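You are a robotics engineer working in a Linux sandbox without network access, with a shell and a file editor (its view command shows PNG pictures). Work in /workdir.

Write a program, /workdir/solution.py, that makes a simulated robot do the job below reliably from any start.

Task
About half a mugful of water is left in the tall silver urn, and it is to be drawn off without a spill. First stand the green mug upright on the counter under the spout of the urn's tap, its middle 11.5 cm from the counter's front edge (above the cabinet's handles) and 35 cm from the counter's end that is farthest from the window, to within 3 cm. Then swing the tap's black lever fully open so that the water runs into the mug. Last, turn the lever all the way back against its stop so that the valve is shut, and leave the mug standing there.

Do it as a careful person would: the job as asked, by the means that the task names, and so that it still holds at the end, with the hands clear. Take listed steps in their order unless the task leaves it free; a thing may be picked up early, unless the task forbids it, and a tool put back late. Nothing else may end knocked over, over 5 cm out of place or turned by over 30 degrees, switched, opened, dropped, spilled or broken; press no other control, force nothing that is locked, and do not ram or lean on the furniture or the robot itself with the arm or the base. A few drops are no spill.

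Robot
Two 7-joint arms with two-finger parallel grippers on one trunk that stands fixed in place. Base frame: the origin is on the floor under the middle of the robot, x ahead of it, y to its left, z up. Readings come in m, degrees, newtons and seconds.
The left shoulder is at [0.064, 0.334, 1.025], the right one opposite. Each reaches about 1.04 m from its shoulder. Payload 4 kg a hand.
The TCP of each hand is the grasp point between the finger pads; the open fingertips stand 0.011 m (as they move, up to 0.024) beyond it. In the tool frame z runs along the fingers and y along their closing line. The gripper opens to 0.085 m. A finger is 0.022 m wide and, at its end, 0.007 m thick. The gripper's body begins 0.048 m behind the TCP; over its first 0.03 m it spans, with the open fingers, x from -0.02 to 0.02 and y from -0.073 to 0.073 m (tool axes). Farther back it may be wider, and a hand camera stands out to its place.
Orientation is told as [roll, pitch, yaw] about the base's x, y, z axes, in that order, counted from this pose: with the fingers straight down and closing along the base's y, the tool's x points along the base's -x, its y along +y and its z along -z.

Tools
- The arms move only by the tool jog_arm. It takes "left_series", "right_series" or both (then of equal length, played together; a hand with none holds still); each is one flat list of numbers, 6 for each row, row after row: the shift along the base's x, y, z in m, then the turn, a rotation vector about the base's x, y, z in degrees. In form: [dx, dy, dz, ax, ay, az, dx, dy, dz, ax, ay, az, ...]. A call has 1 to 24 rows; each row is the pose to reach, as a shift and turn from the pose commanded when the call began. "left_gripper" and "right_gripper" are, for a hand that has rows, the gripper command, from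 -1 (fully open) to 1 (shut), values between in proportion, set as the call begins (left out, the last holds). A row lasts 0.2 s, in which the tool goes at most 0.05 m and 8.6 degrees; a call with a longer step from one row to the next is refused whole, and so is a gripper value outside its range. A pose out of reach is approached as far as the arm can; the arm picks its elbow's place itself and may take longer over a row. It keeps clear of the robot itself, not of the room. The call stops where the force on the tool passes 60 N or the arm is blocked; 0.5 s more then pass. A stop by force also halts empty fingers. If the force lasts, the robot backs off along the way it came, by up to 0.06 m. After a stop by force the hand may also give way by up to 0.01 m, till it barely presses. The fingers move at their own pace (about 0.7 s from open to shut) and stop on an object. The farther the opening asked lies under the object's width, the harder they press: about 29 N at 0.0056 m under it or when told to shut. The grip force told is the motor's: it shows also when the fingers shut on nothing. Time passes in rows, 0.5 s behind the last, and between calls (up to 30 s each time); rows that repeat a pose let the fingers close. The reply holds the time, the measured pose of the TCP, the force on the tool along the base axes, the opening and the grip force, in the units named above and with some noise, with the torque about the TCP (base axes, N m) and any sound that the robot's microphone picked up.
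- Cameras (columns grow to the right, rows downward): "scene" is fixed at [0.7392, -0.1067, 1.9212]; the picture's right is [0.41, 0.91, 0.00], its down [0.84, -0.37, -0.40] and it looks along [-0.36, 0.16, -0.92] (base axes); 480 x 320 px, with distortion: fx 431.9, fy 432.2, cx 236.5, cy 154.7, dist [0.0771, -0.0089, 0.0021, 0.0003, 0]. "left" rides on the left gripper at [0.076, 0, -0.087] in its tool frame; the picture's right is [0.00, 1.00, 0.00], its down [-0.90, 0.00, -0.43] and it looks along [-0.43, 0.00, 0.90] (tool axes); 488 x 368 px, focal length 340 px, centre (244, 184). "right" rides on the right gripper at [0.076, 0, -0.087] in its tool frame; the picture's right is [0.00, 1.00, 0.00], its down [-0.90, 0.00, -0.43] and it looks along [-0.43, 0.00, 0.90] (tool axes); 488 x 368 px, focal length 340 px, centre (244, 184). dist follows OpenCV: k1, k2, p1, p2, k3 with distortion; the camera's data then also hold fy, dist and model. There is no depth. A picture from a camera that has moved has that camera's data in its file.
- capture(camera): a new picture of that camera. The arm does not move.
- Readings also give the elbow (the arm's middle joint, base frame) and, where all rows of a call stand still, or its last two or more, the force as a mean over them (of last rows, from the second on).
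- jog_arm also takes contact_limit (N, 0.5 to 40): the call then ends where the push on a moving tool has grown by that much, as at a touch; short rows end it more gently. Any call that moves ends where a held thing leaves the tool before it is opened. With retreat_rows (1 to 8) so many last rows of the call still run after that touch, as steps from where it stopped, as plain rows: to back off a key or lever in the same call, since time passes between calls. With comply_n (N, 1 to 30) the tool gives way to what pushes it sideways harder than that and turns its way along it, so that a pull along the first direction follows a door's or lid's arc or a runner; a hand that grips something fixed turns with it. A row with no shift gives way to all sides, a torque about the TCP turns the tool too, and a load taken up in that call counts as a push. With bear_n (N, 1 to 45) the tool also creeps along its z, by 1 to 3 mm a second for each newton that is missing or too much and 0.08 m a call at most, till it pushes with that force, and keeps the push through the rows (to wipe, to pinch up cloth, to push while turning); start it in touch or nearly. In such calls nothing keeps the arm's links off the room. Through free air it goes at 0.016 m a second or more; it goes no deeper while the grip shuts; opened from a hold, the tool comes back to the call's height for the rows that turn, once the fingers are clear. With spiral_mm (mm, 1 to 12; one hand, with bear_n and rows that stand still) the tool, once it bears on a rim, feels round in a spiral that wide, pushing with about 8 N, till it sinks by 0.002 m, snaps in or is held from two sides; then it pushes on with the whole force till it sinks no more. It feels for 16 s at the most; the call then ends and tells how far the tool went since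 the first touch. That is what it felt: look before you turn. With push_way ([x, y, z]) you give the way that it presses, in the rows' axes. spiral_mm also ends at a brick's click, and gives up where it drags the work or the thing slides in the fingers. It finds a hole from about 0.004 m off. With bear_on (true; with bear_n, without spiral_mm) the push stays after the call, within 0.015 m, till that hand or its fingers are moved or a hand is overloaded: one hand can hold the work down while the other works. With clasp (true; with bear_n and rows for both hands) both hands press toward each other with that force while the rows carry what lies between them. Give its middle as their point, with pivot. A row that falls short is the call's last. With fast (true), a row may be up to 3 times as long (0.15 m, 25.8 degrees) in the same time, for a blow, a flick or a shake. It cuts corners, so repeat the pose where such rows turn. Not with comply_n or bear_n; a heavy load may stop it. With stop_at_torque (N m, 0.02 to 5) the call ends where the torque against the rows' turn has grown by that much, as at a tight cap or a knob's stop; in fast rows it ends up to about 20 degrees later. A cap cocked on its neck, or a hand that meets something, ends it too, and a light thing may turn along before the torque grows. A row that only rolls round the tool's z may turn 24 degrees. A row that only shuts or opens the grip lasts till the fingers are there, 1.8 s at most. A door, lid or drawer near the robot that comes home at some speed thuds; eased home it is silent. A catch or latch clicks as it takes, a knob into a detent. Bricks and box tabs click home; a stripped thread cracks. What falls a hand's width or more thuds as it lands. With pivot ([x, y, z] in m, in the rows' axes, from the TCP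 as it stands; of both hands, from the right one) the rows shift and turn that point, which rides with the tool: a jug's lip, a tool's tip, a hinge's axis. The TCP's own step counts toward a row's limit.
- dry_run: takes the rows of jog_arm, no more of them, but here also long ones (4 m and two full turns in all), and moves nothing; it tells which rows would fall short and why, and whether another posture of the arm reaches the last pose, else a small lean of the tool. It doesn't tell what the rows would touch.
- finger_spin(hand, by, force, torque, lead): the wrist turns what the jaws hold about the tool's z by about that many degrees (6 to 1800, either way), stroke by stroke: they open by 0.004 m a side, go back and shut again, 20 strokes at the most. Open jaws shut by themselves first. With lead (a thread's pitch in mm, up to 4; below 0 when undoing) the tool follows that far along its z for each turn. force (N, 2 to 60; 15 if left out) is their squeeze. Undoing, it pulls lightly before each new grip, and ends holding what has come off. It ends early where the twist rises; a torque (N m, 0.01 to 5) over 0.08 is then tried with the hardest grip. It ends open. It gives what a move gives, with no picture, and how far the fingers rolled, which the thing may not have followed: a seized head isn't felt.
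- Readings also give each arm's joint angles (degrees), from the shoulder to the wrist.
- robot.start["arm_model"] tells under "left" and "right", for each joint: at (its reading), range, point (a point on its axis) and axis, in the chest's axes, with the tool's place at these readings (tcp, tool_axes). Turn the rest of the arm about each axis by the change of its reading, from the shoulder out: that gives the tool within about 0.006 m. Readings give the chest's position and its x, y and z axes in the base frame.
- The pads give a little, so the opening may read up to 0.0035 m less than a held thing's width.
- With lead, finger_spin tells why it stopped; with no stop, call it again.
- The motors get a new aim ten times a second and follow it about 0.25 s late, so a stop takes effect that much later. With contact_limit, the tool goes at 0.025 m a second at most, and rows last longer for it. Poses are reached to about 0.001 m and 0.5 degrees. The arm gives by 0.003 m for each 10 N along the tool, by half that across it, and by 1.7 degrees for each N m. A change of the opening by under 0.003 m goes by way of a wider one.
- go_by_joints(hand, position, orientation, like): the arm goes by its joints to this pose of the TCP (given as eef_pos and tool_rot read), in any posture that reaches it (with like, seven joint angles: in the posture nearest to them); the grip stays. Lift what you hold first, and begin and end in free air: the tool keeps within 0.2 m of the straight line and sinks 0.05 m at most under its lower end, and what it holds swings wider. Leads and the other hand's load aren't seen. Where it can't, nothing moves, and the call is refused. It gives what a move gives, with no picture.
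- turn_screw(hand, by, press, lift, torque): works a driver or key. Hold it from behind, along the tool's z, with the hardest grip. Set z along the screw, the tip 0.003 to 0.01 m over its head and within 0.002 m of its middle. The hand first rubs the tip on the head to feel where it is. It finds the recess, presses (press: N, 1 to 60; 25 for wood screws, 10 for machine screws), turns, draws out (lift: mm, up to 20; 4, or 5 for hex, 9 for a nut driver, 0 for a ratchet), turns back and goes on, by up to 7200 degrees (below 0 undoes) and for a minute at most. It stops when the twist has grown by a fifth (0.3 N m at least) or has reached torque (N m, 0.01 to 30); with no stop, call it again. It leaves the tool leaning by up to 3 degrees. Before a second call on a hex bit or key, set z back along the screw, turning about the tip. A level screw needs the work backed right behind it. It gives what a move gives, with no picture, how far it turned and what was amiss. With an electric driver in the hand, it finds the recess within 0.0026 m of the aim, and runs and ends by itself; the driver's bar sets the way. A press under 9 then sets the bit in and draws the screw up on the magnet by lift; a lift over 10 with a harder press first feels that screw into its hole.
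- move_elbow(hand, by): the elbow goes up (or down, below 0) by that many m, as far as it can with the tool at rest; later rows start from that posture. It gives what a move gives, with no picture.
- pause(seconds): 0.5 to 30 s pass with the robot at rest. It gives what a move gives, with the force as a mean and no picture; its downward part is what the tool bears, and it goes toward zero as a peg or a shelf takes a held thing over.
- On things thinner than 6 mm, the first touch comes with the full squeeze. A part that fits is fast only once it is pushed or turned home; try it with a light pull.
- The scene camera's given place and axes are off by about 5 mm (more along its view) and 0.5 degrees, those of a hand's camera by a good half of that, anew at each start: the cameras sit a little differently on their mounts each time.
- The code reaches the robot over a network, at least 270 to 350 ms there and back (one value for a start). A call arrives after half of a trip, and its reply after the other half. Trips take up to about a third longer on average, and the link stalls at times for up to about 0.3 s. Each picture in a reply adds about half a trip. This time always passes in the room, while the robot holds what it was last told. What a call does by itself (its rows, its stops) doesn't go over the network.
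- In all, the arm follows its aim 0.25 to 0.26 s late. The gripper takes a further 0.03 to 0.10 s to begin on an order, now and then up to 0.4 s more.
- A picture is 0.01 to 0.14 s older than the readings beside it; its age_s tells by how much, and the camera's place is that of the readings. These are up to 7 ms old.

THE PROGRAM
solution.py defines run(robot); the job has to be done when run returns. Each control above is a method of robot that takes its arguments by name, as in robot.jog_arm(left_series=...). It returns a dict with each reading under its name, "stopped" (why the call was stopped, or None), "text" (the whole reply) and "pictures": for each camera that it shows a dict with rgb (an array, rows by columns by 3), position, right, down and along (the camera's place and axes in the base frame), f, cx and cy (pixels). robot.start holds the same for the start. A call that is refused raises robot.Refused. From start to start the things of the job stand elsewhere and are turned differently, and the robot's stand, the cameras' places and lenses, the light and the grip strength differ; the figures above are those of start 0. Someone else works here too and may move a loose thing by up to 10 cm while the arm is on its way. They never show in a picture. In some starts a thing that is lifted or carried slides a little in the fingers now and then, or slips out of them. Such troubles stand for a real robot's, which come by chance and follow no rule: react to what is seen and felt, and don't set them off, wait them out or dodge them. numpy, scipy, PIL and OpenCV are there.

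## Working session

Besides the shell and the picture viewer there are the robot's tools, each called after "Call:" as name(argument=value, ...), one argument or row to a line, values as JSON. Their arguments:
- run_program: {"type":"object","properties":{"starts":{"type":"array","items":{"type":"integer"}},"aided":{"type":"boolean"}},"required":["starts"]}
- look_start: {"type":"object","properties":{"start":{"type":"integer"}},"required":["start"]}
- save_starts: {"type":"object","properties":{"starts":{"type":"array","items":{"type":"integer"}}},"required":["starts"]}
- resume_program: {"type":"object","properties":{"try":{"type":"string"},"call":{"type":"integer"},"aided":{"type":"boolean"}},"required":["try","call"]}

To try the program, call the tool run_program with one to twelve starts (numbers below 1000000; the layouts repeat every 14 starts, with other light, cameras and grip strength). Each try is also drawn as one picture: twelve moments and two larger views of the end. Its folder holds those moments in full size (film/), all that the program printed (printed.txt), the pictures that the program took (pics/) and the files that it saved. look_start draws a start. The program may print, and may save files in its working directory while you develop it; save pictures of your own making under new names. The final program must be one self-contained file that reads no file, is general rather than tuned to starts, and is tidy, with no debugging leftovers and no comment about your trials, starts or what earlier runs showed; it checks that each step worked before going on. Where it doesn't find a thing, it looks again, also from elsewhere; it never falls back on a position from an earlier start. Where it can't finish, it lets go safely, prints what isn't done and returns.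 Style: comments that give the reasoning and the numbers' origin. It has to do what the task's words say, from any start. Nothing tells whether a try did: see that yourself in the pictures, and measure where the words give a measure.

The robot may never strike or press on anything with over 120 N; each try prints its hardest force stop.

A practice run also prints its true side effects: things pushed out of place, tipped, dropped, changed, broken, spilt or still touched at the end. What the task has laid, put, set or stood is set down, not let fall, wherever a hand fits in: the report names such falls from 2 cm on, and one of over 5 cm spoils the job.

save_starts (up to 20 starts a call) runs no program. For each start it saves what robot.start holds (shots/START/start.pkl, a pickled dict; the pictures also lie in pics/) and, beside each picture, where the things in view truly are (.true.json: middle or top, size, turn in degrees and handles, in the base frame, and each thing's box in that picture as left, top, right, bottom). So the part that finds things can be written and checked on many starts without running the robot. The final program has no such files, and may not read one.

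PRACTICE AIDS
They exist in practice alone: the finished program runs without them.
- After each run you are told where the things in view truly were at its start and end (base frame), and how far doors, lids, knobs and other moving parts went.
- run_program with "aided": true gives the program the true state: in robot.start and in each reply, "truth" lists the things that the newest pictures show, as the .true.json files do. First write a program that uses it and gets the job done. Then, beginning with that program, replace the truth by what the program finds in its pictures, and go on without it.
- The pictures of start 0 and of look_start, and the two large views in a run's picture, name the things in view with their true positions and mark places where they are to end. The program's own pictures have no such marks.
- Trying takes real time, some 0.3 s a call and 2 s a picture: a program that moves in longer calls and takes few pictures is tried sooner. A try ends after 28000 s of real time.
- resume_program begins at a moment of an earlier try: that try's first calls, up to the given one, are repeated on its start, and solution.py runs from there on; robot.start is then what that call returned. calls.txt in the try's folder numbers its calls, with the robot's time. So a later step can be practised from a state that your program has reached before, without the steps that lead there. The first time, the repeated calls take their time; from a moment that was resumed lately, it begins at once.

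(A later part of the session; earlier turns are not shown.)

```bash
cd /workdir && cat build.sh && wc -l src/*.py && cat src/a_head.py src/c_plan.py
```

```text
#!/bin/bash
cd /workdir; cat src/*.py > solution.py; [ "$1" = dev ] && cat dev_tail.py >> solution.py; [ -n "$2" ] && cat $2 >> solution.py; python -c "import solution" && wc -l solution.py
  111 src/a_head.py
  353 src/b_see.py
  143 src/c_plan.py
   70 src/d_move.py
  334 src/e_job.py
 1011 total
"""Draw the urn's water off into the green mug.

The right hand does the work; the left one is only moved out of its way.
  1. Find the counter's corner, the tap and both mugs in the pictures.
  2. Carry the green mug to just in front of the tap, handle outward, then take
     it again from lower down and slide it under the spout.
  3. Swing the lever to its open stop and wait until the water has run out.
  4. Swing the lever back and press it against its stop.

Places are in metres in the base frame and angles in degrees.  A "heading" is a
level direction, counted from the base's x towards its y.  The sizes of things
were measured in pictures from the hand cameras; where they stand is found anew
each time.
"""
from collections import namedtuple
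from itertools import product

import cv2
import numpy as np
from scipy.spatial.transform import Rotation

UP = np.array([0.0, 0.0, 1.0])

# The task's place for the mug, from the counter's front edge and from its end.
FROM_FRONT, FROM_END, PLACE_TOLERANCE = 0.115, 0.35, 0.03

# The counter's top above the floor.  The heights below count from it.
COUNTER_Z = 0.925

# Both mugs.  The handle is a half ring on the wall.
MUG_RADIUS, MUG_HEIGHT = 0.039, 0.095
HANDLE_REACH, HANDLE_WIDTH, HANDLE_MIDDLE, HANDLE_TOP = 0.077, 0.014, 0.055, 0.088

# The urn and its tap.  The spout is straight below the lever's pivot, and its
# tip is only 6 mm higher than a mug.  The lever swings outward from upright.
URN_RADIUS, URN_FOOT_RADIUS, AXIS_TO_SPOUT = 0.128, 0.122, 0.166
SPOUT_TIP, TAP_RADIUS, PIVOT_HEIGHT = 0.101, 0.011, 0.148
LEVER_LENGTH, LEVER_WIDTH, LEVER_THICKNESS, LEVER_OPEN = 0.050, 0.018, 0.011, 60.0

# The hand camera's place in the tool frame, and the gripper's full opening.
CAMERA_IN_TOOL = np.array([0.076, 0.0, -0.087])
FULL_OPENING = 0.085

Counter = namedtuple("Counter", "corner along inward")  # along its front edge; away from it
Tap = namedtuple("Tap", "foot outward")                 # the counter below the spout; heading
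Mug = namedtuple("Mug", "foot handle")                  # middle of its bottom; heading or None


class Unfinished(Exception):
    """A step did not work, also when it was tried again."""


# ------------------------------------------------------------------ geometry

def way(heading):
    """Level unit vector(s) of a heading."""
    a = np.radians(heading)
    return np.stack([np.cos(a), np.sin(a), np.zeros_like(a)], axis=-1)


def heading_of(vector):
    return float(np.degrees(np.arctan2(vector[1], vector[0])))


def wrap(angle):
    return (angle + 180.0) % 360.0 - 180.0


def apart(a, b):
    """Level distance between two places."""
    return float(np.hypot(a[0] - b[0], a[1] - b[1]))


def box_corners(*ranges):
    return np.array(list(product(*ranges)), float)


def tool_axes(heading, tilt):
    """Tool axes (columns) with the fingers swung up from straight down by
    tilt towards heading, closing level, and the camera on the upper side."""
    t = np.radians(tilt)
    x = np.cos(t) * way(heading) + np.sin(t) * UP
    z = np.sin(t) * way(heading) - np.cos(t) * UP
    return np.column_stack([x, np.cross(z, x), z])


def read_pose(reply, hand):
    turn = Rotation.from_euler("xyz", reply[hand + "_tool_rot"], degrees=True)
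    return np.array(reply[hand + "_eef_pos"]), turn.as_matrix() @ np.diag([-1.0, 1.0, -1.0])


def turn_between(axes_from, axes_to):
    return Rotation.from_matrix(axes_to @ axes_from.T).as_rotvec(degrees=True)


def best_near(score, start, steps, reach=2):
    """The pose with the best score on a grid of these steps round start."""
    offsets = np.array(list(product(range(-reach, reach + 1), repeat=len(start))))
    return max(np.array(start, float) + offsets * steps, key=score)


def fit(score, start, steps, reach):
    """Best pose and its score(pose, slack), from coarse to fine.  An edge may
    at first be missed by a slack of 4 times the final one, so that the coarse
    grid does not step over it."""
    pose = best_near(lambda at: score(at, 4), start, steps, reach)
    for slack, finer in ((2, 2), (1, 4), (1, 8)):
        pose = best_near(lambda at: score(at, slack), pose, np.array(steps) / finer)
    return pose, score(pose, 1)


# ------------------------------------------------------------------ planning

# A way to hold the mug: the tool's tilt, the TCP's height on the mug, and how
# far the mug is lifted.  Held steeply, the hand passes over the other mug, but
# its camera would meet the lever.  Held at 52 degrees, the camera stays 14 mm
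# from the lever and the palm 7 mm over the handle.  The mug is carried low, so
# that it stays upright if it slips; under the spout it is barely lifted.
Hold = namedtuple("Hold", "tilt height lift")
CARRY, SLIDE = Hold(35.0, 0.073, 0.012), Hold(52.0, 0.081, 0.0015)

# All within radius of the level line from a to b, from the counter up to top.
Prism = namedtuple("Prism", "a b radius top")

RIGHT_SHOULDER = np.array([0.064, -0.334, 1.025])
LEAST_ROOM = 0.004                                  # twice the error of a close look


def filled(spacing, *ranges):
    """Points throughout a box."""
    return box_corners(*[np.linspace(a, b, int(np.ceil((b - a) / spacing)) + 1) for a, b in ranges])


def hand_shape():
    """Points of the open hand in the tool frame, from the robot's data sheet and its pictures."""
    half = np.vstack([
        filled(0.012, (-0.011, 0.011), (0.0425, 0.055), (-0.033, 0.012)),   # finger
        filled(0.014, (-0.020, 0.020), (0.035, 0.073), (-0.090, -0.033)),   # knuckle
        filled(0.014, (-0.020, 0.020), (0.0, 0.035), (-0.083, -0.048)),     # palm
        filled(0.014, (-0.056, -0.030), (0.0, 0.015), (-0.120, -0.083)),    # box under it
        filled(0.017, (0.066, 0.100), (0.0, 0.017), (-0.115, -0.083)),      # camera
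        filled(0.040, (-0.040, 0.080), (0.0, 0.040), (-0.170, -0.100)),     # body
        filled(0.060, (-0.060, 0.060), (0.0, 0.060), (-0.350, -0.170))])    # wrist
    return np.unique(np.vstack([half, half * [1, -1, 1]]), axis=0)


HAND = hand_shape()


def hand_pose(foot, heading, hold):
    return foot + hold.height * UP, tool_axes(heading, hold.tilt)


def hand_points(foot, heading, hold, backs=(0.0,)):
    """The hand at a mug, and drawn back from it by these distances."""
    position, axes = hand_pose(foot, heading, hold)
    return np.vstack([position + (HAND - [0, 0, back]) @ axes.T for back in backs])


def mug_points(mug):
    handle = np.linspace(MUG_RADIUS, HANDLE_REACH, 5)[:, None] * way(mug.handle)
    aside = HANDLE_WIDTH / 2 * way(mug.handle + 90)
    return mug.foot + np.vstack([MUG_RADIUS * RING[::3], handle + aside, handle - aside])


def handle_prism(mug):
    if mug.handle is None:                          # not seen: it may be anywhere round the mug
        return Prism(mug.foot, mug.foot, HANDLE_REACH, HANDLE_TOP)
    end = mug.foot + (HANDLE_REACH - HANDLE_WIDTH / 2) * way(mug.handle)
    return Prism(mug.foot, end, HANDLE_WIDTH / 2, HANDLE_TOP)


def mug_prisms(mug):
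    return [Prism(mug.foot, mug.foot, MUG_RADIUS, MUG_HEIGHT), handle_prism(mug)]


def urn_prisms(tap):
    """The urn, and its heat dial, 27 degrees round from the tap."""
    axis = tap.foot - AXIS_TO_SPOUT * way(tap.outward)
    dial = axis + 0.135 * way(tap.outward - 27)
    return [Prism(axis, axis, URN_RADIUS, 0.6), Prism(dial, dial, 0.02, 0.075)]


def tap_prisms(tap):
    root = tap.foot - (AXIS_TO_SPOUT - URN_RADIUS) * way(tap.outward)
    return [Prism(tap.foot, root, TAP_RADIUS, PIVOT_HEIGHT + LEVER_LENGTH)]


def crowding(points, prisms):
    """Sum of 1 / distance from these points to each prism; infinite if one is too near."""
    total = 0.0
    for prism in prisms:
        line, offset = (prism.b - prism.a)[:2], points[:, :2] - prism.a[:2]
        share = np.clip(offset @ line / max(line @ line, 1e-9), 0, 1)
        beside = np.hypot(*(offset - share[:, None] * line).T) - prism.radius
        above = points[:, 2] - COUNTER_Z - prism.top
        room = np.hypot(np.maximum(beside, 0), np.maximum(above, 0)).min()
        if room < LEAST_ROOM:
            return np.inf
        total += 1 / room
    return total


def plan_move(mug, goal, hold, counter, tap, white):
    """A way to bring the mug to goal, with its handle as nearly outward as may
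    be: the stations (foot, hand's heading) from grip to release, or None."""
    for_mug = urn_prisms(tap) + (mug_prisms(white) if white else [])
    for_hand = for_mug + tap_prisms(tap)
    if hold is CARRY:                               # lifted, the mug does not fit under the spout
        for_mug = for_hand

    def grips(foot, prisms):
        """Cost of each heading for coming or going there.  The wrist bends to
        75 degrees aside of the line from the shoulder."""
        ahead = heading_of(foot - RIGHT_SHOULDER)
        backs = (0.0, 0.01, 0.02, 0.04, 0.07, 0.11)
        costs = {ahead + turn: crowding(hand_points(foot, ahead + turn, hold, backs), prisms)
                 + (turn / 15) ** 2 for turn in range(-75, 76, 5)}
        return [(heading, cost) for heading, cost in costs.items() if np.isfinite(cost)]

    def ends_cost(pick, drop):
        """A handle 30 degrees off outward is as bad as passing a thing by 1 cm."""
        left = Mug(goal, mug.handle + drop[0] - pick[0])
        return pick[1] + drop[1] + crowding(mug_points(left), for_mug) + (
            wrap(left.handle - tap.outward) / 3) ** 2

    def route_cost(stations):
        """A detour of 10 cm is as bad as passing a thing by 3 cm."""
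        steps = [(a[0] + share * (b[0] - a[0]), a[1] + share * (b[1] - a[1]))
                 for a, b in zip(stations, stations[1:])
                 for share in np.linspace(0, 1, int(apart(a[0], b[0]) / 0.015 + abs(b[1] - a[1]) / 15) + 2)]
        cost = 330 * sum(apart(a[0], b[0]) for a, b in zip(stations, stations[1:]))
        cost += crowding(np.vstack([mug_points(Mug(foot, mug.handle + heading - stations[0][1]))
                                    for foot, heading in steps[1:]]), for_mug)
        if np.isfinite(cost):
            cost += crowding(np.vstack([hand_points(*step, hold) for step in steps]), for_hand)
        return cost

    # A bend may lie where the mug is well on the counter and short of the urn's side and its cord.
    bends = [counter.corner + u * counter.along + v * counter.inward
             for u in np.arange(0.06, FROM_END - 0.04, 0.03) for v in np.arange(0.06, 0.43, 0.03)]
    ends = sorted((ends_cost(pick, drop), pick[0], drop[0]) for pick, drop in
                  product(grips(mug.foot, for_hand + [handle_prism(mug)]), grips(goal, for_hand)))
    for cost, pick, drop in ends[:40:4]:
        routes = [[(mug.foot, pick), (goal, drop)]]
        if hold is CARRY:
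            routes += [[(mug.foot, pick), (bend, pick + share * (drop - pick)), (goal, drop)]
                       for bend in bends for share in (0.2, 0.5, 0.8)]
        route = min(routes, key=route_cost)
        if np.isfinite(cost + route_cost(route)):
            return route
    return None
```

```bash
cd /workdir && cat src/d_move.py src/e_job.py
```

```text
# -------------------------------------------------------------------- motion

OPEN, SHUT = -1.0, 1.0
FREE_HEIGHT = 0.18      # with the TCP so high, the whole hand is at least 7 cm over the mugs


def opening(gap):
    """The gripper's command for this gap."""
    return max(OPEN, 1 - 2 * gap / FULL_OPENING)


class Hand:
    """One arm.  Each call starts from the measured pose, so errors do not add up."""

    def __init__(self, robot, side):
        self.robot, self.side = robot, side
        self.read(robot.start)

    def read(self, reply):
        side = self.side
        self.position, self.axes = read_pose(reply, side)
        self.gap = reply[side + "_finger_gap"]
        self.force = np.array(reply.get(side + "_mean force", reply[side + "_force"]))
        return not reply.get("stopped")

    def jog(self, poses, grip=None, **guards):
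        """One call with these poses as its rows; False if it was stopped."""
        rows = [[*(position - self.position), *turn_between(self.axes, axes)] for position, axes in poses]
        order = {self.side + "_series": [float(x) for x in np.ravel(rows)]}
        if grip is not None:
            order[self.side + "_gripper"] = grip
        return self.read(self.robot.jog_arm(**order, **guards))

    def move(self, position, axes=None, step=0.04, still=1, **options):
        """Go straight to a pose; False if stopped or out of reach.  The rows
        keep under the limits of 0.05 m, 8.6 degrees and 24 to a call."""
        axes = self.axes if axes is None else axes
        for _ in range(4):
            shift, turn = position - self.position, turn_between(self.axes, axes)
            count = int(max(np.linalg.norm(shift) / step, np.linalg.norm(turn) / 8)) + 1
            poses = [(self.position + share * shift,
                      Rotation.from_rotvec(share * turn, degrees=True).as_matrix() @ self.axes)
                     for share in np.arange(1, min(count, 20) + 1) / count]
            if not self.jog(poses + poses[-1:] * still, **options):
                return False
            if count <= 20:
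                break
        return (np.linalg.norm(position - self.position) < 0.005
                and np.linalg.norm(turn_between(self.axes, axes)) < 3)

    def grip(self, command):
        """Move the fingers; they take 0.7 s and may begin 0.5 s late."""
        self.jog([(self.position, self.axes)] * 6, grip=command)

    def back_off(self, distance):
        """Draw the hand back along its fingers, the way that it came."""
        return self.move(self.position - distance * self.axes[:, 2], contact_limit=10)

    def rise(self):
        """Back off to the height at which the hand may move about freely."""
        low = COUNTER_Z + FREE_HEIGHT - self.position[2]
        if low > 0.005:
            self.move(self.position - low / max(-self.axes[2, 2], 0.5) * self.axes[:, 2])

    def travel(self, position, axes):
        """Go to a pose through the free air over the mugs, with open fingers."""
        self.rise()
        return self.move(position, axes, grip=OPEN)


# ----------------------------------------------------------------------- job

class Job:
    def __init__(self, robot):
        self.robot = robot
        self.hand = Hand(robot, "right")
        self.camera = HandCamera(robot.start)
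        self.counter = self.tap = self.mug = self.white = self.dry_inside = None
        self.lever = 0.0                            # its angle as last seen
        self.water_drawn, self.tap_shut = False, True

    # ---- looking

    def shoot(self):
        """What the hand camera's view is made of."""
        picture = self.robot.capture(camera="right")["pictures"]["right"]
        return picture, self.hand.position, self.hand.gap

    def look(self):
        return self.camera.view(*self.shoot())

    def look_from_scene(self):
        return View(self.robot.capture(camera="scene")["pictures"]["scene"])

    def aim(self, target, heading, tilt, pitch, distance):
        """Bring the camera to this distance from target, which then lies pitch below level."""
        axes = tool_axes(heading, tilt)
        sight = np.cos(np.radians(pitch)) * way(heading) - np.sin(np.radians(pitch)) * UP
        self.hand.travel(target - distance * sight - axes @ CAMERA_IN_TOOL, axes)

    def aim_at_counter(self, attempt):
        """Straight down on the counter's free part; then aslant at its back and at its front."""
        u, v, *camera = ((0.18, 0.20, 65, 26, 90, 0.50), (0.15, 0.36, 90, 40, 70, 0.42),
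                         (0.25, 0.14, 35, 40, 70, 0.42))[attempt % 3]
        corner, along, inward = self.counter
        self.aim(corner + u * along + v * inward, heading_of(along) + camera[0], *camera[1:])

    def aim_at_tap(self, turn):
        """At the lever's height over the mug's place, heading turned from the counter's front edge."""
        target = stated_place(self.counter) + 0.03 * self.counter.along + 0.17 * UP
        self.aim(target, heading_of(self.counter.along) + turn, 55, 45, 0.24)

    def clear_arms(self):
        """Take the left hand aside and the right one out of the scene camera's way."""
        left, height = Hand(self.robot, "left"), COUNTER_Z + 0.3
        if left.position[1] < 0.3:                  # round its own shoulder, not close by it
            left.move(np.array([0.36, 0.33, height]))
        left.move(np.array([0.28, 0.52, height]))
        if left.position[1] < 0.4:
            raise Unfinished("the left hand cannot be moved out of the way")
        # Half a roll brings the camera to the far side; the last joint allows only this way round.
        for heading in (90, 0):
            self.hand.move(np.array([0.33, -0.2, height]), tool_axes(heading, 0))

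    def find_counter_and_tap(self):
        scene = self.look_from_scene()
        self.counter = search_counter(scene) or search_counter(View(self.robot.start["pictures"]["scene"]))
        for heading in (20, 50, -10):
            if self.counter is None:
                self.aim(np.array([0.42, 0.0, COUNTER_Z]), heading, 26, 90, 0.5)
                self.counter = search_counter(self.look())
        if self.counter is None:
            raise Unfinished("the counter is not seen")

        pictures = [self.robot.start["pictures"]["right"]]
        for attempt, turns in enumerate(((40, 0), (30, -10), (20, -20))):
            self.aim_at_counter(attempt)
            shots = [self.shoot()]
            for turn in turns:
                self.aim_at_tap(turn)
                shots.append(self.shoot())
            pictures += [shot[0] for shot in shots]
            if not self.camera.calibrate(pictures):
                continue
            above, *sides = [self.camera.view(*shot) for shot in shots]
            counter = refine_counter(above, self.counter)
            self.counter = counter or self.counter
            self.tap = find_tap(sides, self.counter)
            if counter and self.tap:
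                self.note_mugs(above)
                return
        raise Unfinished("the fingers, the counter's edges or the tap are not seen")

    def note_mugs(self, view):
        green, white = find_mugs(view, self.counter)
        self.white = white or self.white
        if green and green.handle is not None:
            self.mug = green

    def survey(self):
        """Find the mugs anew from above, and from elsewhere while one is missing."""
        self.mug = None
        for attempt in range(3):
            self.aim_at_counter(attempt)
            self.note_mugs(self.look())
            if self.mug and self.white:
                return
        if self.mug is None:
            raise Unfinished("the green mug is not seen standing on the counter")

    def sees_mug(self, view=None):
        """Whether the mug is still where it was thought; its exact place is noted."""
        self.mug = self.mug and refine_green(view or self.look(), self.mug)
        return self.mug is not None

    # ---- the mug

    def goal(self):
        """The task's place is about 3 cm from the spout.  The mug's axis goes
        16 mm towards it from the spout, which leaves the stream 19 mm from the
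        wall; with the handle outward, the middle of the whole is at the place."""
        offset = stated_place(self.counter) - self.tap.foot
        goal = self.tap.foot + offset * min(1.0, 0.016 / np.linalg.norm(offset))
        if apart(goal, stated_place(self.counter)) > PLACE_TOLERANCE - 0.006:
            raise Unfinished("the spout is not over the place that the task names")
        return goal

    def mug_is_placed(self):
        return (self.mug is not None and apart(self.mug.foot, self.goal()) < 0.007
                and abs(wrap(self.mug.handle - self.tap.outward)) < 45)

    def take_mug(self, heading, hold):
        """Grip the mug; False, with the hand empty, if it is not as expected.
        It is looked at again at each stage, as someone may have moved it."""
        hand, axes = self.hand, tool_axes(heading, hold.tilt)

        def short_of_mug(distance):
            return self.mug.foot + hold.height * UP - distance * axes[:, 2]

        far = (FREE_HEIGHT - hold.height) / -axes[2, 2]
        if (hand.travel(short_of_mug(far), axes) and self.sees_mug()
                and hand.move(short_of_mug(0.07), axes) and self.sees_mug()
                and hand.move(short_of_mug(0.04), axes, contact_limit=5)
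                and hand.move(short_of_mug(0.0), axes, contact_limit=5)):
            if self.sees_mug() and apart(self.mug.foot, hand.position) < 0.006:
                hand.grip(SHUT)
                if self.holds_mug():
                    return True
        self.mug = None
        self.let_go()
        return False

    def holds_mug(self):
        """The opening may read 3.5 mm less than the mug's width."""
        return -0.005 < self.hand.gap - 2 * MUG_RADIUS < 0.004

    def carry_mug(self, route, hold):
        """Lift the mug and follow the route until it ends or something changes:
        a mug that slides down in the fingers leaves its 3 N on the counter."""
        hand = self.hand
        height = hand.position[2] + hold.lift - COUNTER_Z
        hand.move(hand.position + hold.lift * UP, step=0.004, still=3)
        load = hand.force
        for (foot, heading), (next_foot, next_heading) in zip(route, route[1:]):
            count = int(apart(foot, next_foot) / 0.06 + abs(next_heading - heading) / 90) + 1
            for share in np.arange(1, count + 1) / count:
                position = foot + share * (next_foot - foot) + height * UP
                axes = tool_axes(heading + share * (next_heading - heading), hold.tilt)
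                arrived = hand.move(position, axes, step=0.005, still=3, contact_limit=4)
                if not arrived or not self.holds_mug() or np.linalg.norm(hand.force - load) > 2.2:
                    return

    def let_go(self):
        """Set a held mug down by touch, open the fingers and back off."""
        hand = self.hand
        if self.holds_mug():
            hand.move(hand.position - (CARRY.lift + 0.008) * UP, step=0.0015, contact_limit=3)
        elif hand.gap < 2 * MUG_RADIUS and hand.position[2] < COUNTER_Z + MUG_HEIGHT + 0.03:
            # A finger may be inside the mug or its handle: opening fully would push it.
            hand.grip(opening(hand.gap + 0.012))
            hand.move(hand.position + 0.05 * UP, contact_limit=10)
        hand.grip(OPEN)
        if hand.position[2] < COUNTER_Z + FREE_HEIGHT - 0.02:
            hand.back_off(0.07)

    def stand_mug(self):
        """Move the mug until it is seen in its place.  Each slip or surprise costs one round."""
        goal, staging = self.goal(), self.tap.foot + 0.06 * way(self.tap.outward)
        for _ in range(14):
            if self.mug is None or self.white is None:
                self.survey()
            turned_out = abs(wrap(self.mug.handle - self.tap.outward)) < 50
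            near = apart(self.mug.foot, (goal + staging) / 2) < 0.045
            under_tap = apart(self.mug.foot, self.tap.foot) < MUG_RADIUS + TAP_RADIUS + LEAST_ROOM
            hold = SLIDE if under_tap or near and turned_out else CARRY
            route = plan_move(self.mug, goal if hold is SLIDE else staging, hold,
                              self.counter, self.tap, self.white)
            if route is None:
                raise Unfinished("there is no room to move the mug")
            if not self.take_mug(route[0][1], hold):
                continue
            handle = self.mug.handle - route[0][1]
            self.carry_mug([(self.mug.foot, route[0][1])] + route[1:], hold)
            self.mug = Mug(np.append(self.hand.position[:2], COUNTER_Z),
                           handle + heading_of(self.hand.axes[:, 2]))
            self.let_go()
            if self.sees_mug() and self.mug_is_placed():
                return
        raise Unfinished("the mug does not come to stand in its place")

    # ---- the tap

    def look_at_tap(self):
        """A view of the lever and into the mug; the lever's angle is noted."""
        for turn in (0, -10, 35):
            self.aim_at_tap(turn)
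            view = self.look()
            angle = lever_angle(view, self.tap)
            if angle is not None:
                self.lever = angle
                return view
        raise Unfinished("the lever is not seen")

    def swing(self, stop):
        """Swing the lever to its open or shut stop; True if that was felt.
        Only the pads' lower corners pinch it, 16 mm from its end, and lightly
        (3 mm under its width), so that it can turn between them while the hand
        keeps its tilt.  At 67 degrees, neither end of the swing turns it out."""
        hand, tap, sense = self.hand, self.tap, 1 if stop == LEVER_OPEN else -1
        axes, radius = tool_axes(tap.outward + 180, 67), LEVER_LENGTH - 0.016
        centre = tap.foot + PIVOT_HEIGHT * UP - axes @ [-0.008, 0.0, 0.019]     # of the TCP's arc

        def at(angle):
            return centre + radius * lever_way(tap, angle)

        if not hand.travel(at(self.lever) - 0.06 * axes[:, 2], axes):
            return False
        if sense > 0 and not (self.sees_mug() and self.mug_is_placed()):
            return False                            # the last look before water runs
        felt = False
        if hand.move(at(self.lever), axes, contact_limit=6):
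            self.tap_shut = False
            hand.grip(opening(LEVER_WIDTH - 0.003))
            if abs(hand.gap - LEVER_WIDTH) < 0.0025:
                angles = np.arange(self.lever, stop - 5 * sense, 3 * sense)
                if len(angles):
                    hand.jog([(at(angle), axes) for angle in angles], contact_limit=12)
                felt = self.press_home(centre, sense)
            hand.grip(OPEN)
        hand.back_off(0.05)
        return felt

    def press_home(self, centre, sense):
        """The lever runs at 3 N: go on round the arc in short steps until it
        holds 7 N.  It is let go under that load, so it cannot spring back."""
        hand = self.hand
        for _ in range(10):
            arm = hand.position - centre
            angle = np.degrees(np.arctan2(arm @ way(self.tap.outward), arm[2]))
            onward = sense * lever_way(self.tap, angle + 90)
            hand.move(hand.position + 0.0015 * onward, still=3)
            if -hand.force @ onward > 7:
                return True
        return False

    def draw_water(self):
        """Open the tap and watch until the urn is empty.  It ends early, without
        the water drawn, if the mug is not in its place."""
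        view = self.look_at_tap()
        if not (self.sees_mug(view) and self.mug_is_placed()):
            return
        if self.dry_inside is None:
            self.dry_inside = mug_inside(view, self.mug.foot)
        for _ in range(4):
            felt = self.swing(LEVER_OPEN)
            if not self.mug_is_placed():
                return
            view = self.look_at_tap()
            if felt and self.lever > LEVER_OPEN - 5:    # the picture tells the angle to 3 degrees
                break
        else:
            raise Unfinished("the lever does not open beyond %.0f degrees" % self.lever)

        # A stream changes the brightness in the mug by over 0.5 from one picture to
        # the next, and grain by under 0.15.  Water lightens its dark bottom by 0.3.
        foot, calm = self.mug.foot, 0
        inside = mug_inside(view, foot)
        for _ in range(15):
            self.robot.pause(seconds=5)
            view = self.look()
            if not (self.sees_mug(view) and self.mug_is_placed()):
                return
            before, inside = inside, mug_inside(view, foot)
            calm = calm + 1 if np.abs(inside - before).max() < 0.25 else 0
            if calm >= 2 and (inside - self.dry_inside)[:4].mean() > 0.1:
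                self.water_drawn = True
                return
        raise Unfinished("the water is not seen to have run out into the mug")

    def shut_tap(self):
        for _ in range(5):
            if self.tap_shut:
                return
            felt = self.swing(0.0)
            self.look_at_tap()
            self.tap_shut = felt and self.lever < 4
        if not self.tap_shut:
            raise Unfinished("the lever is not felt and seen against its stop")

    # ---- the whole

    def work(self):
        self.clear_arms()
        self.find_counter_and_tap()
        for _ in range(3):
            self.stand_mug()
            if not self.water_drawn:
                self.draw_water()
            self.shut_tap()
            if self.water_drawn and self.sees_mug() and self.mug_is_placed():
                return
        raise Unfinished("the mug does not stay in its place")

    def give_up(self, trouble):
        """Let go, shut the tap if that can be done, and tell what is left."""
        try:
            self.let_go()
            self.shut_tap()
            self.hand.rise()
        except (Unfinished, self.robot.Refused) as further:
            trouble = "%s; %s" % (trouble, further)
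        placed = self.mug is not None and self.water_drawn and self.mug_is_placed()
        steps = (("mug under the spout", placed), ("water drawn", self.water_drawn), ("tap shut", self.tap_shut))
        print("Stopped: %s.  Not done: %s." % (trouble, ", ".join(step for step, done in steps if not done)))


def run(robot):
    job = Job(robot)
    try:
        job.work()
    except (Unfinished, robot.Refused) as trouble:
        job.give_up(trouble)
    else:
        print("Done: the water is in the green mug under the spout, and the tap is shut.")
```

```bash
cd /workdir && cat src/b_see.py
```

```text
# ------------------------------------------------------------------ pictures

class View:
    """One picture with its camera.  The colour measures are ratios and
    logarithms, so that they do not depend on the exposure."""

    def __init__(self, picture):
        self.picture = picture
        self.eye = np.array(picture["position"], float)
        self.axes = np.array([picture["right"], picture["down"], picture["along"]], float)
        rgb = cv2.GaussianBlur(picture["rgb"].astype(np.float32), (0, 0), 0.6)
        self.colour = np.log(rgb + 6.0)             # + 6 keeps the grain of black parts small
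        red, green, blue = np.moveaxis(self.colour, 2, 0)
        self.light = (red + green) / 2              # without blue: the wall counts as dark
        self.green = green - np.maximum(red, blue)  # counter about 0, green mug 0.3 to 0.7
        self.blue = blue - red                      # white glaze is bluer than the counter
        self.hidden = np.zeros(red.shape, np.uint8)

    def local(self, points):
        return (np.asarray(points) - self.eye) @ self.axes.T

    def pixels(self, points):
        return self.local_pixels(self.local(points))

    def local_pixels(self, local):
        picture = self.picture
        depth = np.maximum(local[..., 2], 1e-3)
        x, y = local[..., 0] / depth, local[..., 1] / depth
        if "dist" in picture:
            k1, k2, p1, p2, k3 = picture["dist"]
            r2 = np.minimum(x * x + y * y, 2.0)     # the lens model folds back far outside
            k = 1 + r2 * (k1 + r2 * (k2 + r2 * k3))
            x, y = (x * k + 2 * p1 * x * y + p2 * (r2 + 2 * x * x),
                    y * k + 2 * p2 * x * y + p1 * (r2 + 2 * y * y))
        return np.stack([picture["f"] * x + picture["cx"],
                         picture.get("fy", picture["f"]) * y + picture["cy"]], axis=-1)

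    def outline(self, points):
        """Mask of the convex outline of these points."""
        mask = np.zeros_like(self.hidden)
        pixels = np.clip(self.pixels(points), -5000, 5000).round().astype(np.int32)
        cv2.fillConvexPoly(mask, cv2.convexHull(pixels), 1)
        return mask

    def visible(self, image):
        """The image with NaN where the camera's own fingers are."""
        image = image.copy()
        image[self.hidden > 0] = np.nan
        return image

    def sample(self, image, points):
        return sample_pixels(image, self.pixels(points))


def sample_pixels(image, pixels):
    """Image values at these pixels (1 or 2 leading axes); NaN outside it."""
    grid = np.atleast_2d(pixels[..., 0]), np.atleast_2d(pixels[..., 1])
    values = cv2.remap(image, grid[0].astype(np.float32), grid[1].astype(np.float32),
                       cv2.INTER_LINEAR, borderValue=(np.nan,) * 4)
    return values.reshape(pixels.shape[:-1] + image.shape[2:])


def contrast(difference, cap):
    """Differences as votes from -1 to 1, so that no single strong edge
    decides a fit; what cannot be seen does not vote."""
    return np.nan_to_num(np.clip(difference / cap, -1, 1))


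def edge_score(image, line, cap, slack):
    """Mean vote that the image is darker on the left of this line of pixels."""
    pixels, normals = [], []
    for a, b in zip(line, line[1:]):
        length = np.linalg.norm(b - a)
        count = int(length / 1.5)
        if count:
            pixels.append(a + (b - a) * (np.arange(count)[:, None] + 0.5) / count)
            normals.append(np.tile([b[1] - a[1], a[0] - b[0]], (count, 1)) / length)
    pixels, normals = np.vstack(pixels), 1.3 * slack * np.vstack(normals)
    step = sample_pixels(image, pixels + normals) - sample_pixels(image, pixels - normals)
    return np.nan_to_num(np.tanh(step / cap)).mean()


class HandCamera:
    """The right hand's camera.  Its given place is off by about 3 mm, which is
    all the room that the open fingers have beside a mug.  So it is corrected
    by where the fingers appear in its own pictures."""

    def __init__(self, start):
        self.turn = View(start["pictures"]["right"]).axes @ read_pose(start, "right")[1]
        self.place = CAMERA_IN_TOOL

    def local(self, points, place):
        """Points of the tool in the camera's axes."""
        return (points - place) @ self.turn.T

    def calibrate(self, pictures):
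        """Fit the outlines of the open fingertips; False if they are not seen.
        In the mean of several pictures the background blurs, but they do not."""
        views = [View(picture) for picture in pictures]
        warm = np.mean([view.light - 0.5 * view.blue for view in views], axis=0)  # they are blue-black
        # Round the pad's inner face, whose corners have a radius of 5 mm, then across its end.
        tip = np.array([[-11, 0, -12], [-11, 0, 6], [-10.3, 0, 8.5], [-8.5, 0, 10.3], [-6, 0, 11],
                        [6, 0, 11], [8.3, 0, 10.4], [10.1, 0, 8.8], [10.1, 7, 8.8]]) / 1000
        tip[:, 1] += FULL_OPENING / 2

        def score(place, slack):
            return [edge_score(warm, views[0].local_pixels(self.local(line, place)), 1.0, slack)
                    for line in (tip, tip[::-1] * [1, -1, 1])]

        place, _ = fit(lambda *trial: sum(score(*trial)), CAMERA_IN_TOOL, [0.002] * 3, reach=7)
        if min(score(place, 1)) < 0.25:
            return False
        self.place = place
        return True

    def view(self, picture, position, gap):
        """The picture taken with the TCP at this position and this opening."""
        view = View(picture)
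        view.eye = position - self.local(np.zeros(3), self.place) @ view.axes
        tips = 0.012 + 0.013 * np.sqrt(max(0.0, 1 - gap / FULL_OPENING))  # they advance in closing
        for side in (1, -1):
            pad = box_corners((-0.012, 0.012), (gap / 2 - 0.001, gap / 2 + 0.015), (-0.03, tips))
            knuckle = box_corners((-0.021, 0.021), (min(gap / 2, 0.03), 0.075), (-0.05, tips - 0.034))
            for part in (pad, knuckle):
                local = self.local(part * [1, side, 1], self.place)
                view.hidden |= view.outline(view.eye + local @ view.axes)
        return view


# ------------------------------------------------------------------- counter

def counter_at(x, y, heading):
    return Counter(np.array([x, y, COUNTER_Z]), way(heading), way(heading + 90))


def search_counter(view):
    """The counter's free corner, to about 1 cm, or None.  The robot stands at
    that corner, with the front edge running off to its right and the end that
    is farthest from the window to its left.  The top is lighter than all that
    lies beyond those two edges."""
    cell, length = 0.005, 70                        # the first 35 cm of each edge vote
    ticks = np.arange(-0.3, 0.7, cell)
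    origin = np.array([0.25, 0.0, COUNTER_Z])       # the search spans 30 cm round this
    light = view.visible(view.light)
    best = (0.0, None)
    for heading in range(-80, -9, 2):
        along, inward = way(heading), way(heading + 90)
        grid = origin + ticks[:, None, None] * along + ticks[None, :, None] * inward
        top = view.sample(light, grid)
        front = contrast(np.roll(top, -1, 1) - np.roll(top, 1, 1), 0.5)
        end = contrast(np.roll(top, -1, 0) - np.roll(top, 1, 0), 0.5)
        front = cv2.blur(front, (1, length), anchor=(0, 0))[:120, :120]
        end = cv2.blur(end, (length, 1), anchor=(0, 0))[:120, :120]
        score = np.minimum(front, end) + 0.5 * (front + end)
        i, j = np.unravel_index(score.argmax(), score.shape)
        if min(front[i, j], end[i, j]) > 0.3 and score[i, j] > best[0]:
            best = (score[i, j], counter_at(*grid[i, j, :2], heading))
    return best[1]


def refine_counter(view, rough):
    """Fit both edges in a picture from above the top; None if they are not there."""
    light = view.visible(view.light)
    ticks = np.linspace(0.02, 0.40, 96)[:, None]

    def scores(pose, slack):
        counter = counter_at(*pose)
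        for run, across in ((counter.along, counter.inward), (counter.inward, counter.along)):
            edge, aside = counter.corner + ticks * run, 0.002 * slack * across
            step = view.sample(light, edge + aside) - view.sample(light, edge - aside)
            yield np.nan_to_num(np.tanh(step / 0.6)).mean()

    pose, _ = fit(lambda *trial: sum(scores(*trial)),
                  [*rough.corner[:2], heading_of(rough.along)], [0.005, 0.005, 1.0], reach=5)
    return counter_at(*pose) if min(scores(pose, 1)) > 0.2 else None


def stated_place(counter):
    return counter.corner + FROM_END * counter.along + FROM_FRONT * counter.inward


# ----------------------------------------------------------------------- tap

def lever_way(tap, angle):
    a = np.radians(angle)
    return np.cos(a) * UP + np.sin(a) * way(tap.outward)


def lever_score(view, tap, angle, slack):
    """How well the black lever's outline fits the picture, up to 1."""
    # Its edges are rounded by 3 mm: three boxes, each set in by 2 mm in two ways.
    half = np.array([LEVER_THICKNESS, LEVER_WIDTH, LEVER_LENGTH]) / 2
    corners = np.vstack([box_corners(*[(-h, h) for h in half - 0.002 * (1 - row)]) for row in np.eye(3)])
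    axes = np.array([lever_way(tap, angle + 90), way(tap.outward + 90), lever_way(tap, angle)])
    points = tap.foot + PIVOT_HEIGHT * UP + (corners + [0, 0, half[2]]) @ axes
    hull = cv2.convexHull(view.pixels(points).astype(np.float32))[:, 0]
    return edge_score(view.light, np.vstack([hull, hull[:1]]), 0.6, slack)


def find_outward(views, foot, guess):
    """Heading from the urn's axis to the spout, from the urn's black foot ring."""
    def score(pose, slack):
        ring = way(pose[0] + np.linspace(-60, 60, 81))
        edge = foot - AXIS_TO_SPOUT * way(pose[0]) + (URN_FOOT_RADIUS + pose[1]) * ring
        return np.mean([contrast(view.sample(view.light, edge + 0.006 * slack * ring)
                                 - view.sample(view.light, edge + 0.005 * UP), 1.0) for view in views])

    pose = max(((guess + turn, 0.0) for turn in range(-60, 61)), key=lambda at: score(at, 1))
    pose, quality = fit(score, pose, [1.0, 0.001], reach=2)
    return pose[0], quality


def find_tap(views, counter):
    """The tap, from pictures of its upright lever from two sides, or None.
    The spout is over the mug's place, so it is sought within 8 cm of that."""
    ticks = np.arange(-0.08, 0.08, 0.002)
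    feet = stated_place(counter) + ticks[:, None, None] * way(0) + ticks[None, :, None] * way(90)
    dark = np.zeros(feet.shape[:2])
    for view in views:
        aside = 0.014 * view.axes[0]
        for height in np.linspace(0.008, LEVER_LENGTH - 0.005, 6):
            middle = feet + (PIVOT_HEIGHT + height) * UP
            beside = np.minimum(view.sample(view.light, middle + aside),
                                view.sample(view.light, middle - aside))
            dark += contrast(beside - view.sample(view.light, middle), 1.0)
    foot = feet[np.unravel_index(dark.argmax(), dark.shape)]
    outward = heading_of(-counter.along)

    def score(place, slack):
        tap = Tap(np.append(place, COUNTER_Z), outward)
        return np.mean([lever_score(view, tap, 0, slack) for view in views])

    for _ in range(2):                              # the two fits each need the other's result
        place, lever = fit(score, foot[:2], [0.002] * 2, reach=6)
        foot = np.append(place, COUNTER_Z)
        outward, ring = find_outward(views, foot, outward)
    return Tap(foot, outward) if min(lever, ring) > 0.25 else None


def lever_angle(view, tap):
    """The lever's angle from upright, or None if it is not seen."""
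    pose, quality = fit(lambda angle, slack: lever_score(view, tap, angle[0], slack), [30], [2], reach=20)
    return pose[0] if quality > 0.2 else None


# ---------------------------------------------------------------------- mugs

RING = way(np.arange(0, 360, 5.0))


def mug_outline(view, foot):
    rim = foot + (MUG_RADIUS + 0.001) * RING
    return view.outline(np.vstack([rim, rim + MUG_HEIGHT * UP]))


def find_rims(view, counter):
    """Feet of the things on the counter that have a mug's rim, best first.
    Mapped onto the level plane at its height, a rim is a circle of known size
    from whatever side it is seen."""
    cell = 0.0015
    ticks = np.arange(-0.04, 0.62, cell)
    grid = counter.corner + ticks[:, None, None] * counter.along + ticks[None, :, None] * counter.inward
    plane = view.sample(view.visible(view.colour), grid + MUG_HEIGHT * UP)
    d0, d1 = (np.nan_to_num(cv2.Sobel(plane, cv2.CV_32F, *order, ksize=3)) / 8
              for order in ((0, 1), (1, 0)))
    j00, j01, j11 = (cv2.GaussianBlur((a * b).sum(axis=2), (0, 0), 1.0)
                     for a, b in ((d0, d0), (d0, d1), (d1, d1)))
    score = np.zeros(j00.shape, np.float32)
    for c, s, _ in RING:
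        across = np.sqrt(np.maximum(j00 * c * c + 2 * j01 * c * s + j11 * s * s, 0))
        along = np.sqrt(np.maximum(j00 * s * s - 2 * j01 * c * s + j11 * c * c, 0))
        shift = -(MUG_RADIUS - 0.002) / cell * np.array([c, s])   # the wall's middle
        score += np.roll(contrast(across - along, 0.08), shift.round().astype(int), (0, 1)) / len(RING)
    on_top = ticks > 0.01
    score *= on_top[:, None] & on_top[None, :]
    rims = []
    while score.max() > 0.25 and len(rims) < 6:
        foot = grid[np.unravel_index(score.argmax(), score.shape)]
        rims.append((foot, float(score.max())))
        score[np.linalg.norm(grid - foot, axis=2) < 1.7 * MUG_RADIUS] = 0
    return rims


def find_handle(view, foot, belongs):
    """Heading of a mug's handle, or None.  belongs is an image that is 1 where
    the colour is the mug's and -1 where it is not."""
    belongs = view.visible(belongs)
    belongs[mug_outline(view, foot) > 0] = np.nan
    bow = np.radians(np.linspace(-70, 80, 16))
    radius = HANDLE_REACH - MUG_RADIUS - 0.005      # of the ring's middle line
    out = np.repeat(MUG_RADIUS + radius * np.cos(bow), 3)[:, None]
    height = np.repeat(HANDLE_MIDDLE + 0.85 * radius * np.sin(bow), 3)[:, None]
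    aside = np.tile([-0.005, 0.0, 0.005], len(bow))[:, None]
    headings = np.arange(-180.0, 180.0, 2.0)[:, None]
    points = foot + out * way(headings) + aside * way(headings + 90) + height * UP
    score = np.nan_to_num(view.sample(belongs, points)).mean(axis=1)
    return float(headings[score.argmax(), 0]) if score.max() > 0.15 else None


def green_votes(view):
    return contrast(view.green - 0.17, 0.1).astype(np.float32)


def find_mugs(view, counter):
    """The green mug and the white one; None for one that is not seen."""
    green = white = None
    for foot, quality in find_rims(view, counter):
        near = view.outline(foot + np.vstack([0.07 * RING + z * UP for z in (0.02, 0.08)])) > 0
        inside = view.outline(foot + 0.03 * RING + MUG_HEIGHT * UP) > 0
        around = near & ~inside & (view.hidden == 0)
        if not around.any() or not inside.any():
            continue
        bluer = view.blue - np.median(view.blue[around])
        handle = find_handle(view, foot, green_votes(view))
        body = (mug_outline(view, foot) > 0) & ~inside
        is_green = (view.green[body] > 0.2).mean() > 0.15 or handle is not None
        if is_green and green is None:
            green = Mug(foot, handle)
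        elif not is_green and white is None and quality > 0.6 and np.median(bluer[inside]) > 0.05:
            lighter = view.light - np.median(view.light[around])
            glaze = np.minimum(contrast(bluer - 0.12, 0.1), contrast(lighter + 0.6, 0.1))
            white = Mug(foot, find_handle(view, foot, glaze.astype(np.float32)))
    return green, white


def refine_green(view, mug):
    """The green mug to about 1 mm, from a close picture; None if it is not
    standing within 1 cm of where it was thought.  The fit is to the step from
    the white inside to the green lip, whose radius seems to grow with blur."""
    lip = view.visible(view.green - 0.5 * view.light)

    def score(pose, slack):
        edge = np.append(pose[:2], COUNTER_Z + MUG_HEIGHT) + pose[2] * RING
        step = view.sample(lip, edge + 0.0011 * RING) - view.sample(lip, edge - 0.0011 * slack * RING)
        return np.nansum(np.tanh(step / 0.4)) / max(np.isfinite(step).sum(), len(RING) / 3)

    pose, quality = fit(score, [*mug.foot[:2], MUG_RADIUS - 0.001], [0.002, 0.002, 0.0003], reach=4)
    if quality < 0.35:                              # the rim scores over 0.6, a near miss under 0.2
        return None
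    foot = np.append(pose[:2], COUNTER_Z)
    handle = find_handle(view, foot, green_votes(view))
    return Mug(foot, mug.handle if handle is None else handle)


def mug_inside(view, foot):
    """Brightness of the mug's far inner wall, from its bottom (first row) up to
    6 cm, against that of the rows above any half filling."""
    around = heading_of(foot - view.eye) + np.linspace(-30, 30, 25)
    heights = np.arange(0.006, 0.062, 0.002)[:, None, None]
    wall = view.sample(view.light, foot + (MUG_RADIUS - 0.004) * way(around) + heights * UP)
    return wall - wall[-6:].mean()
```

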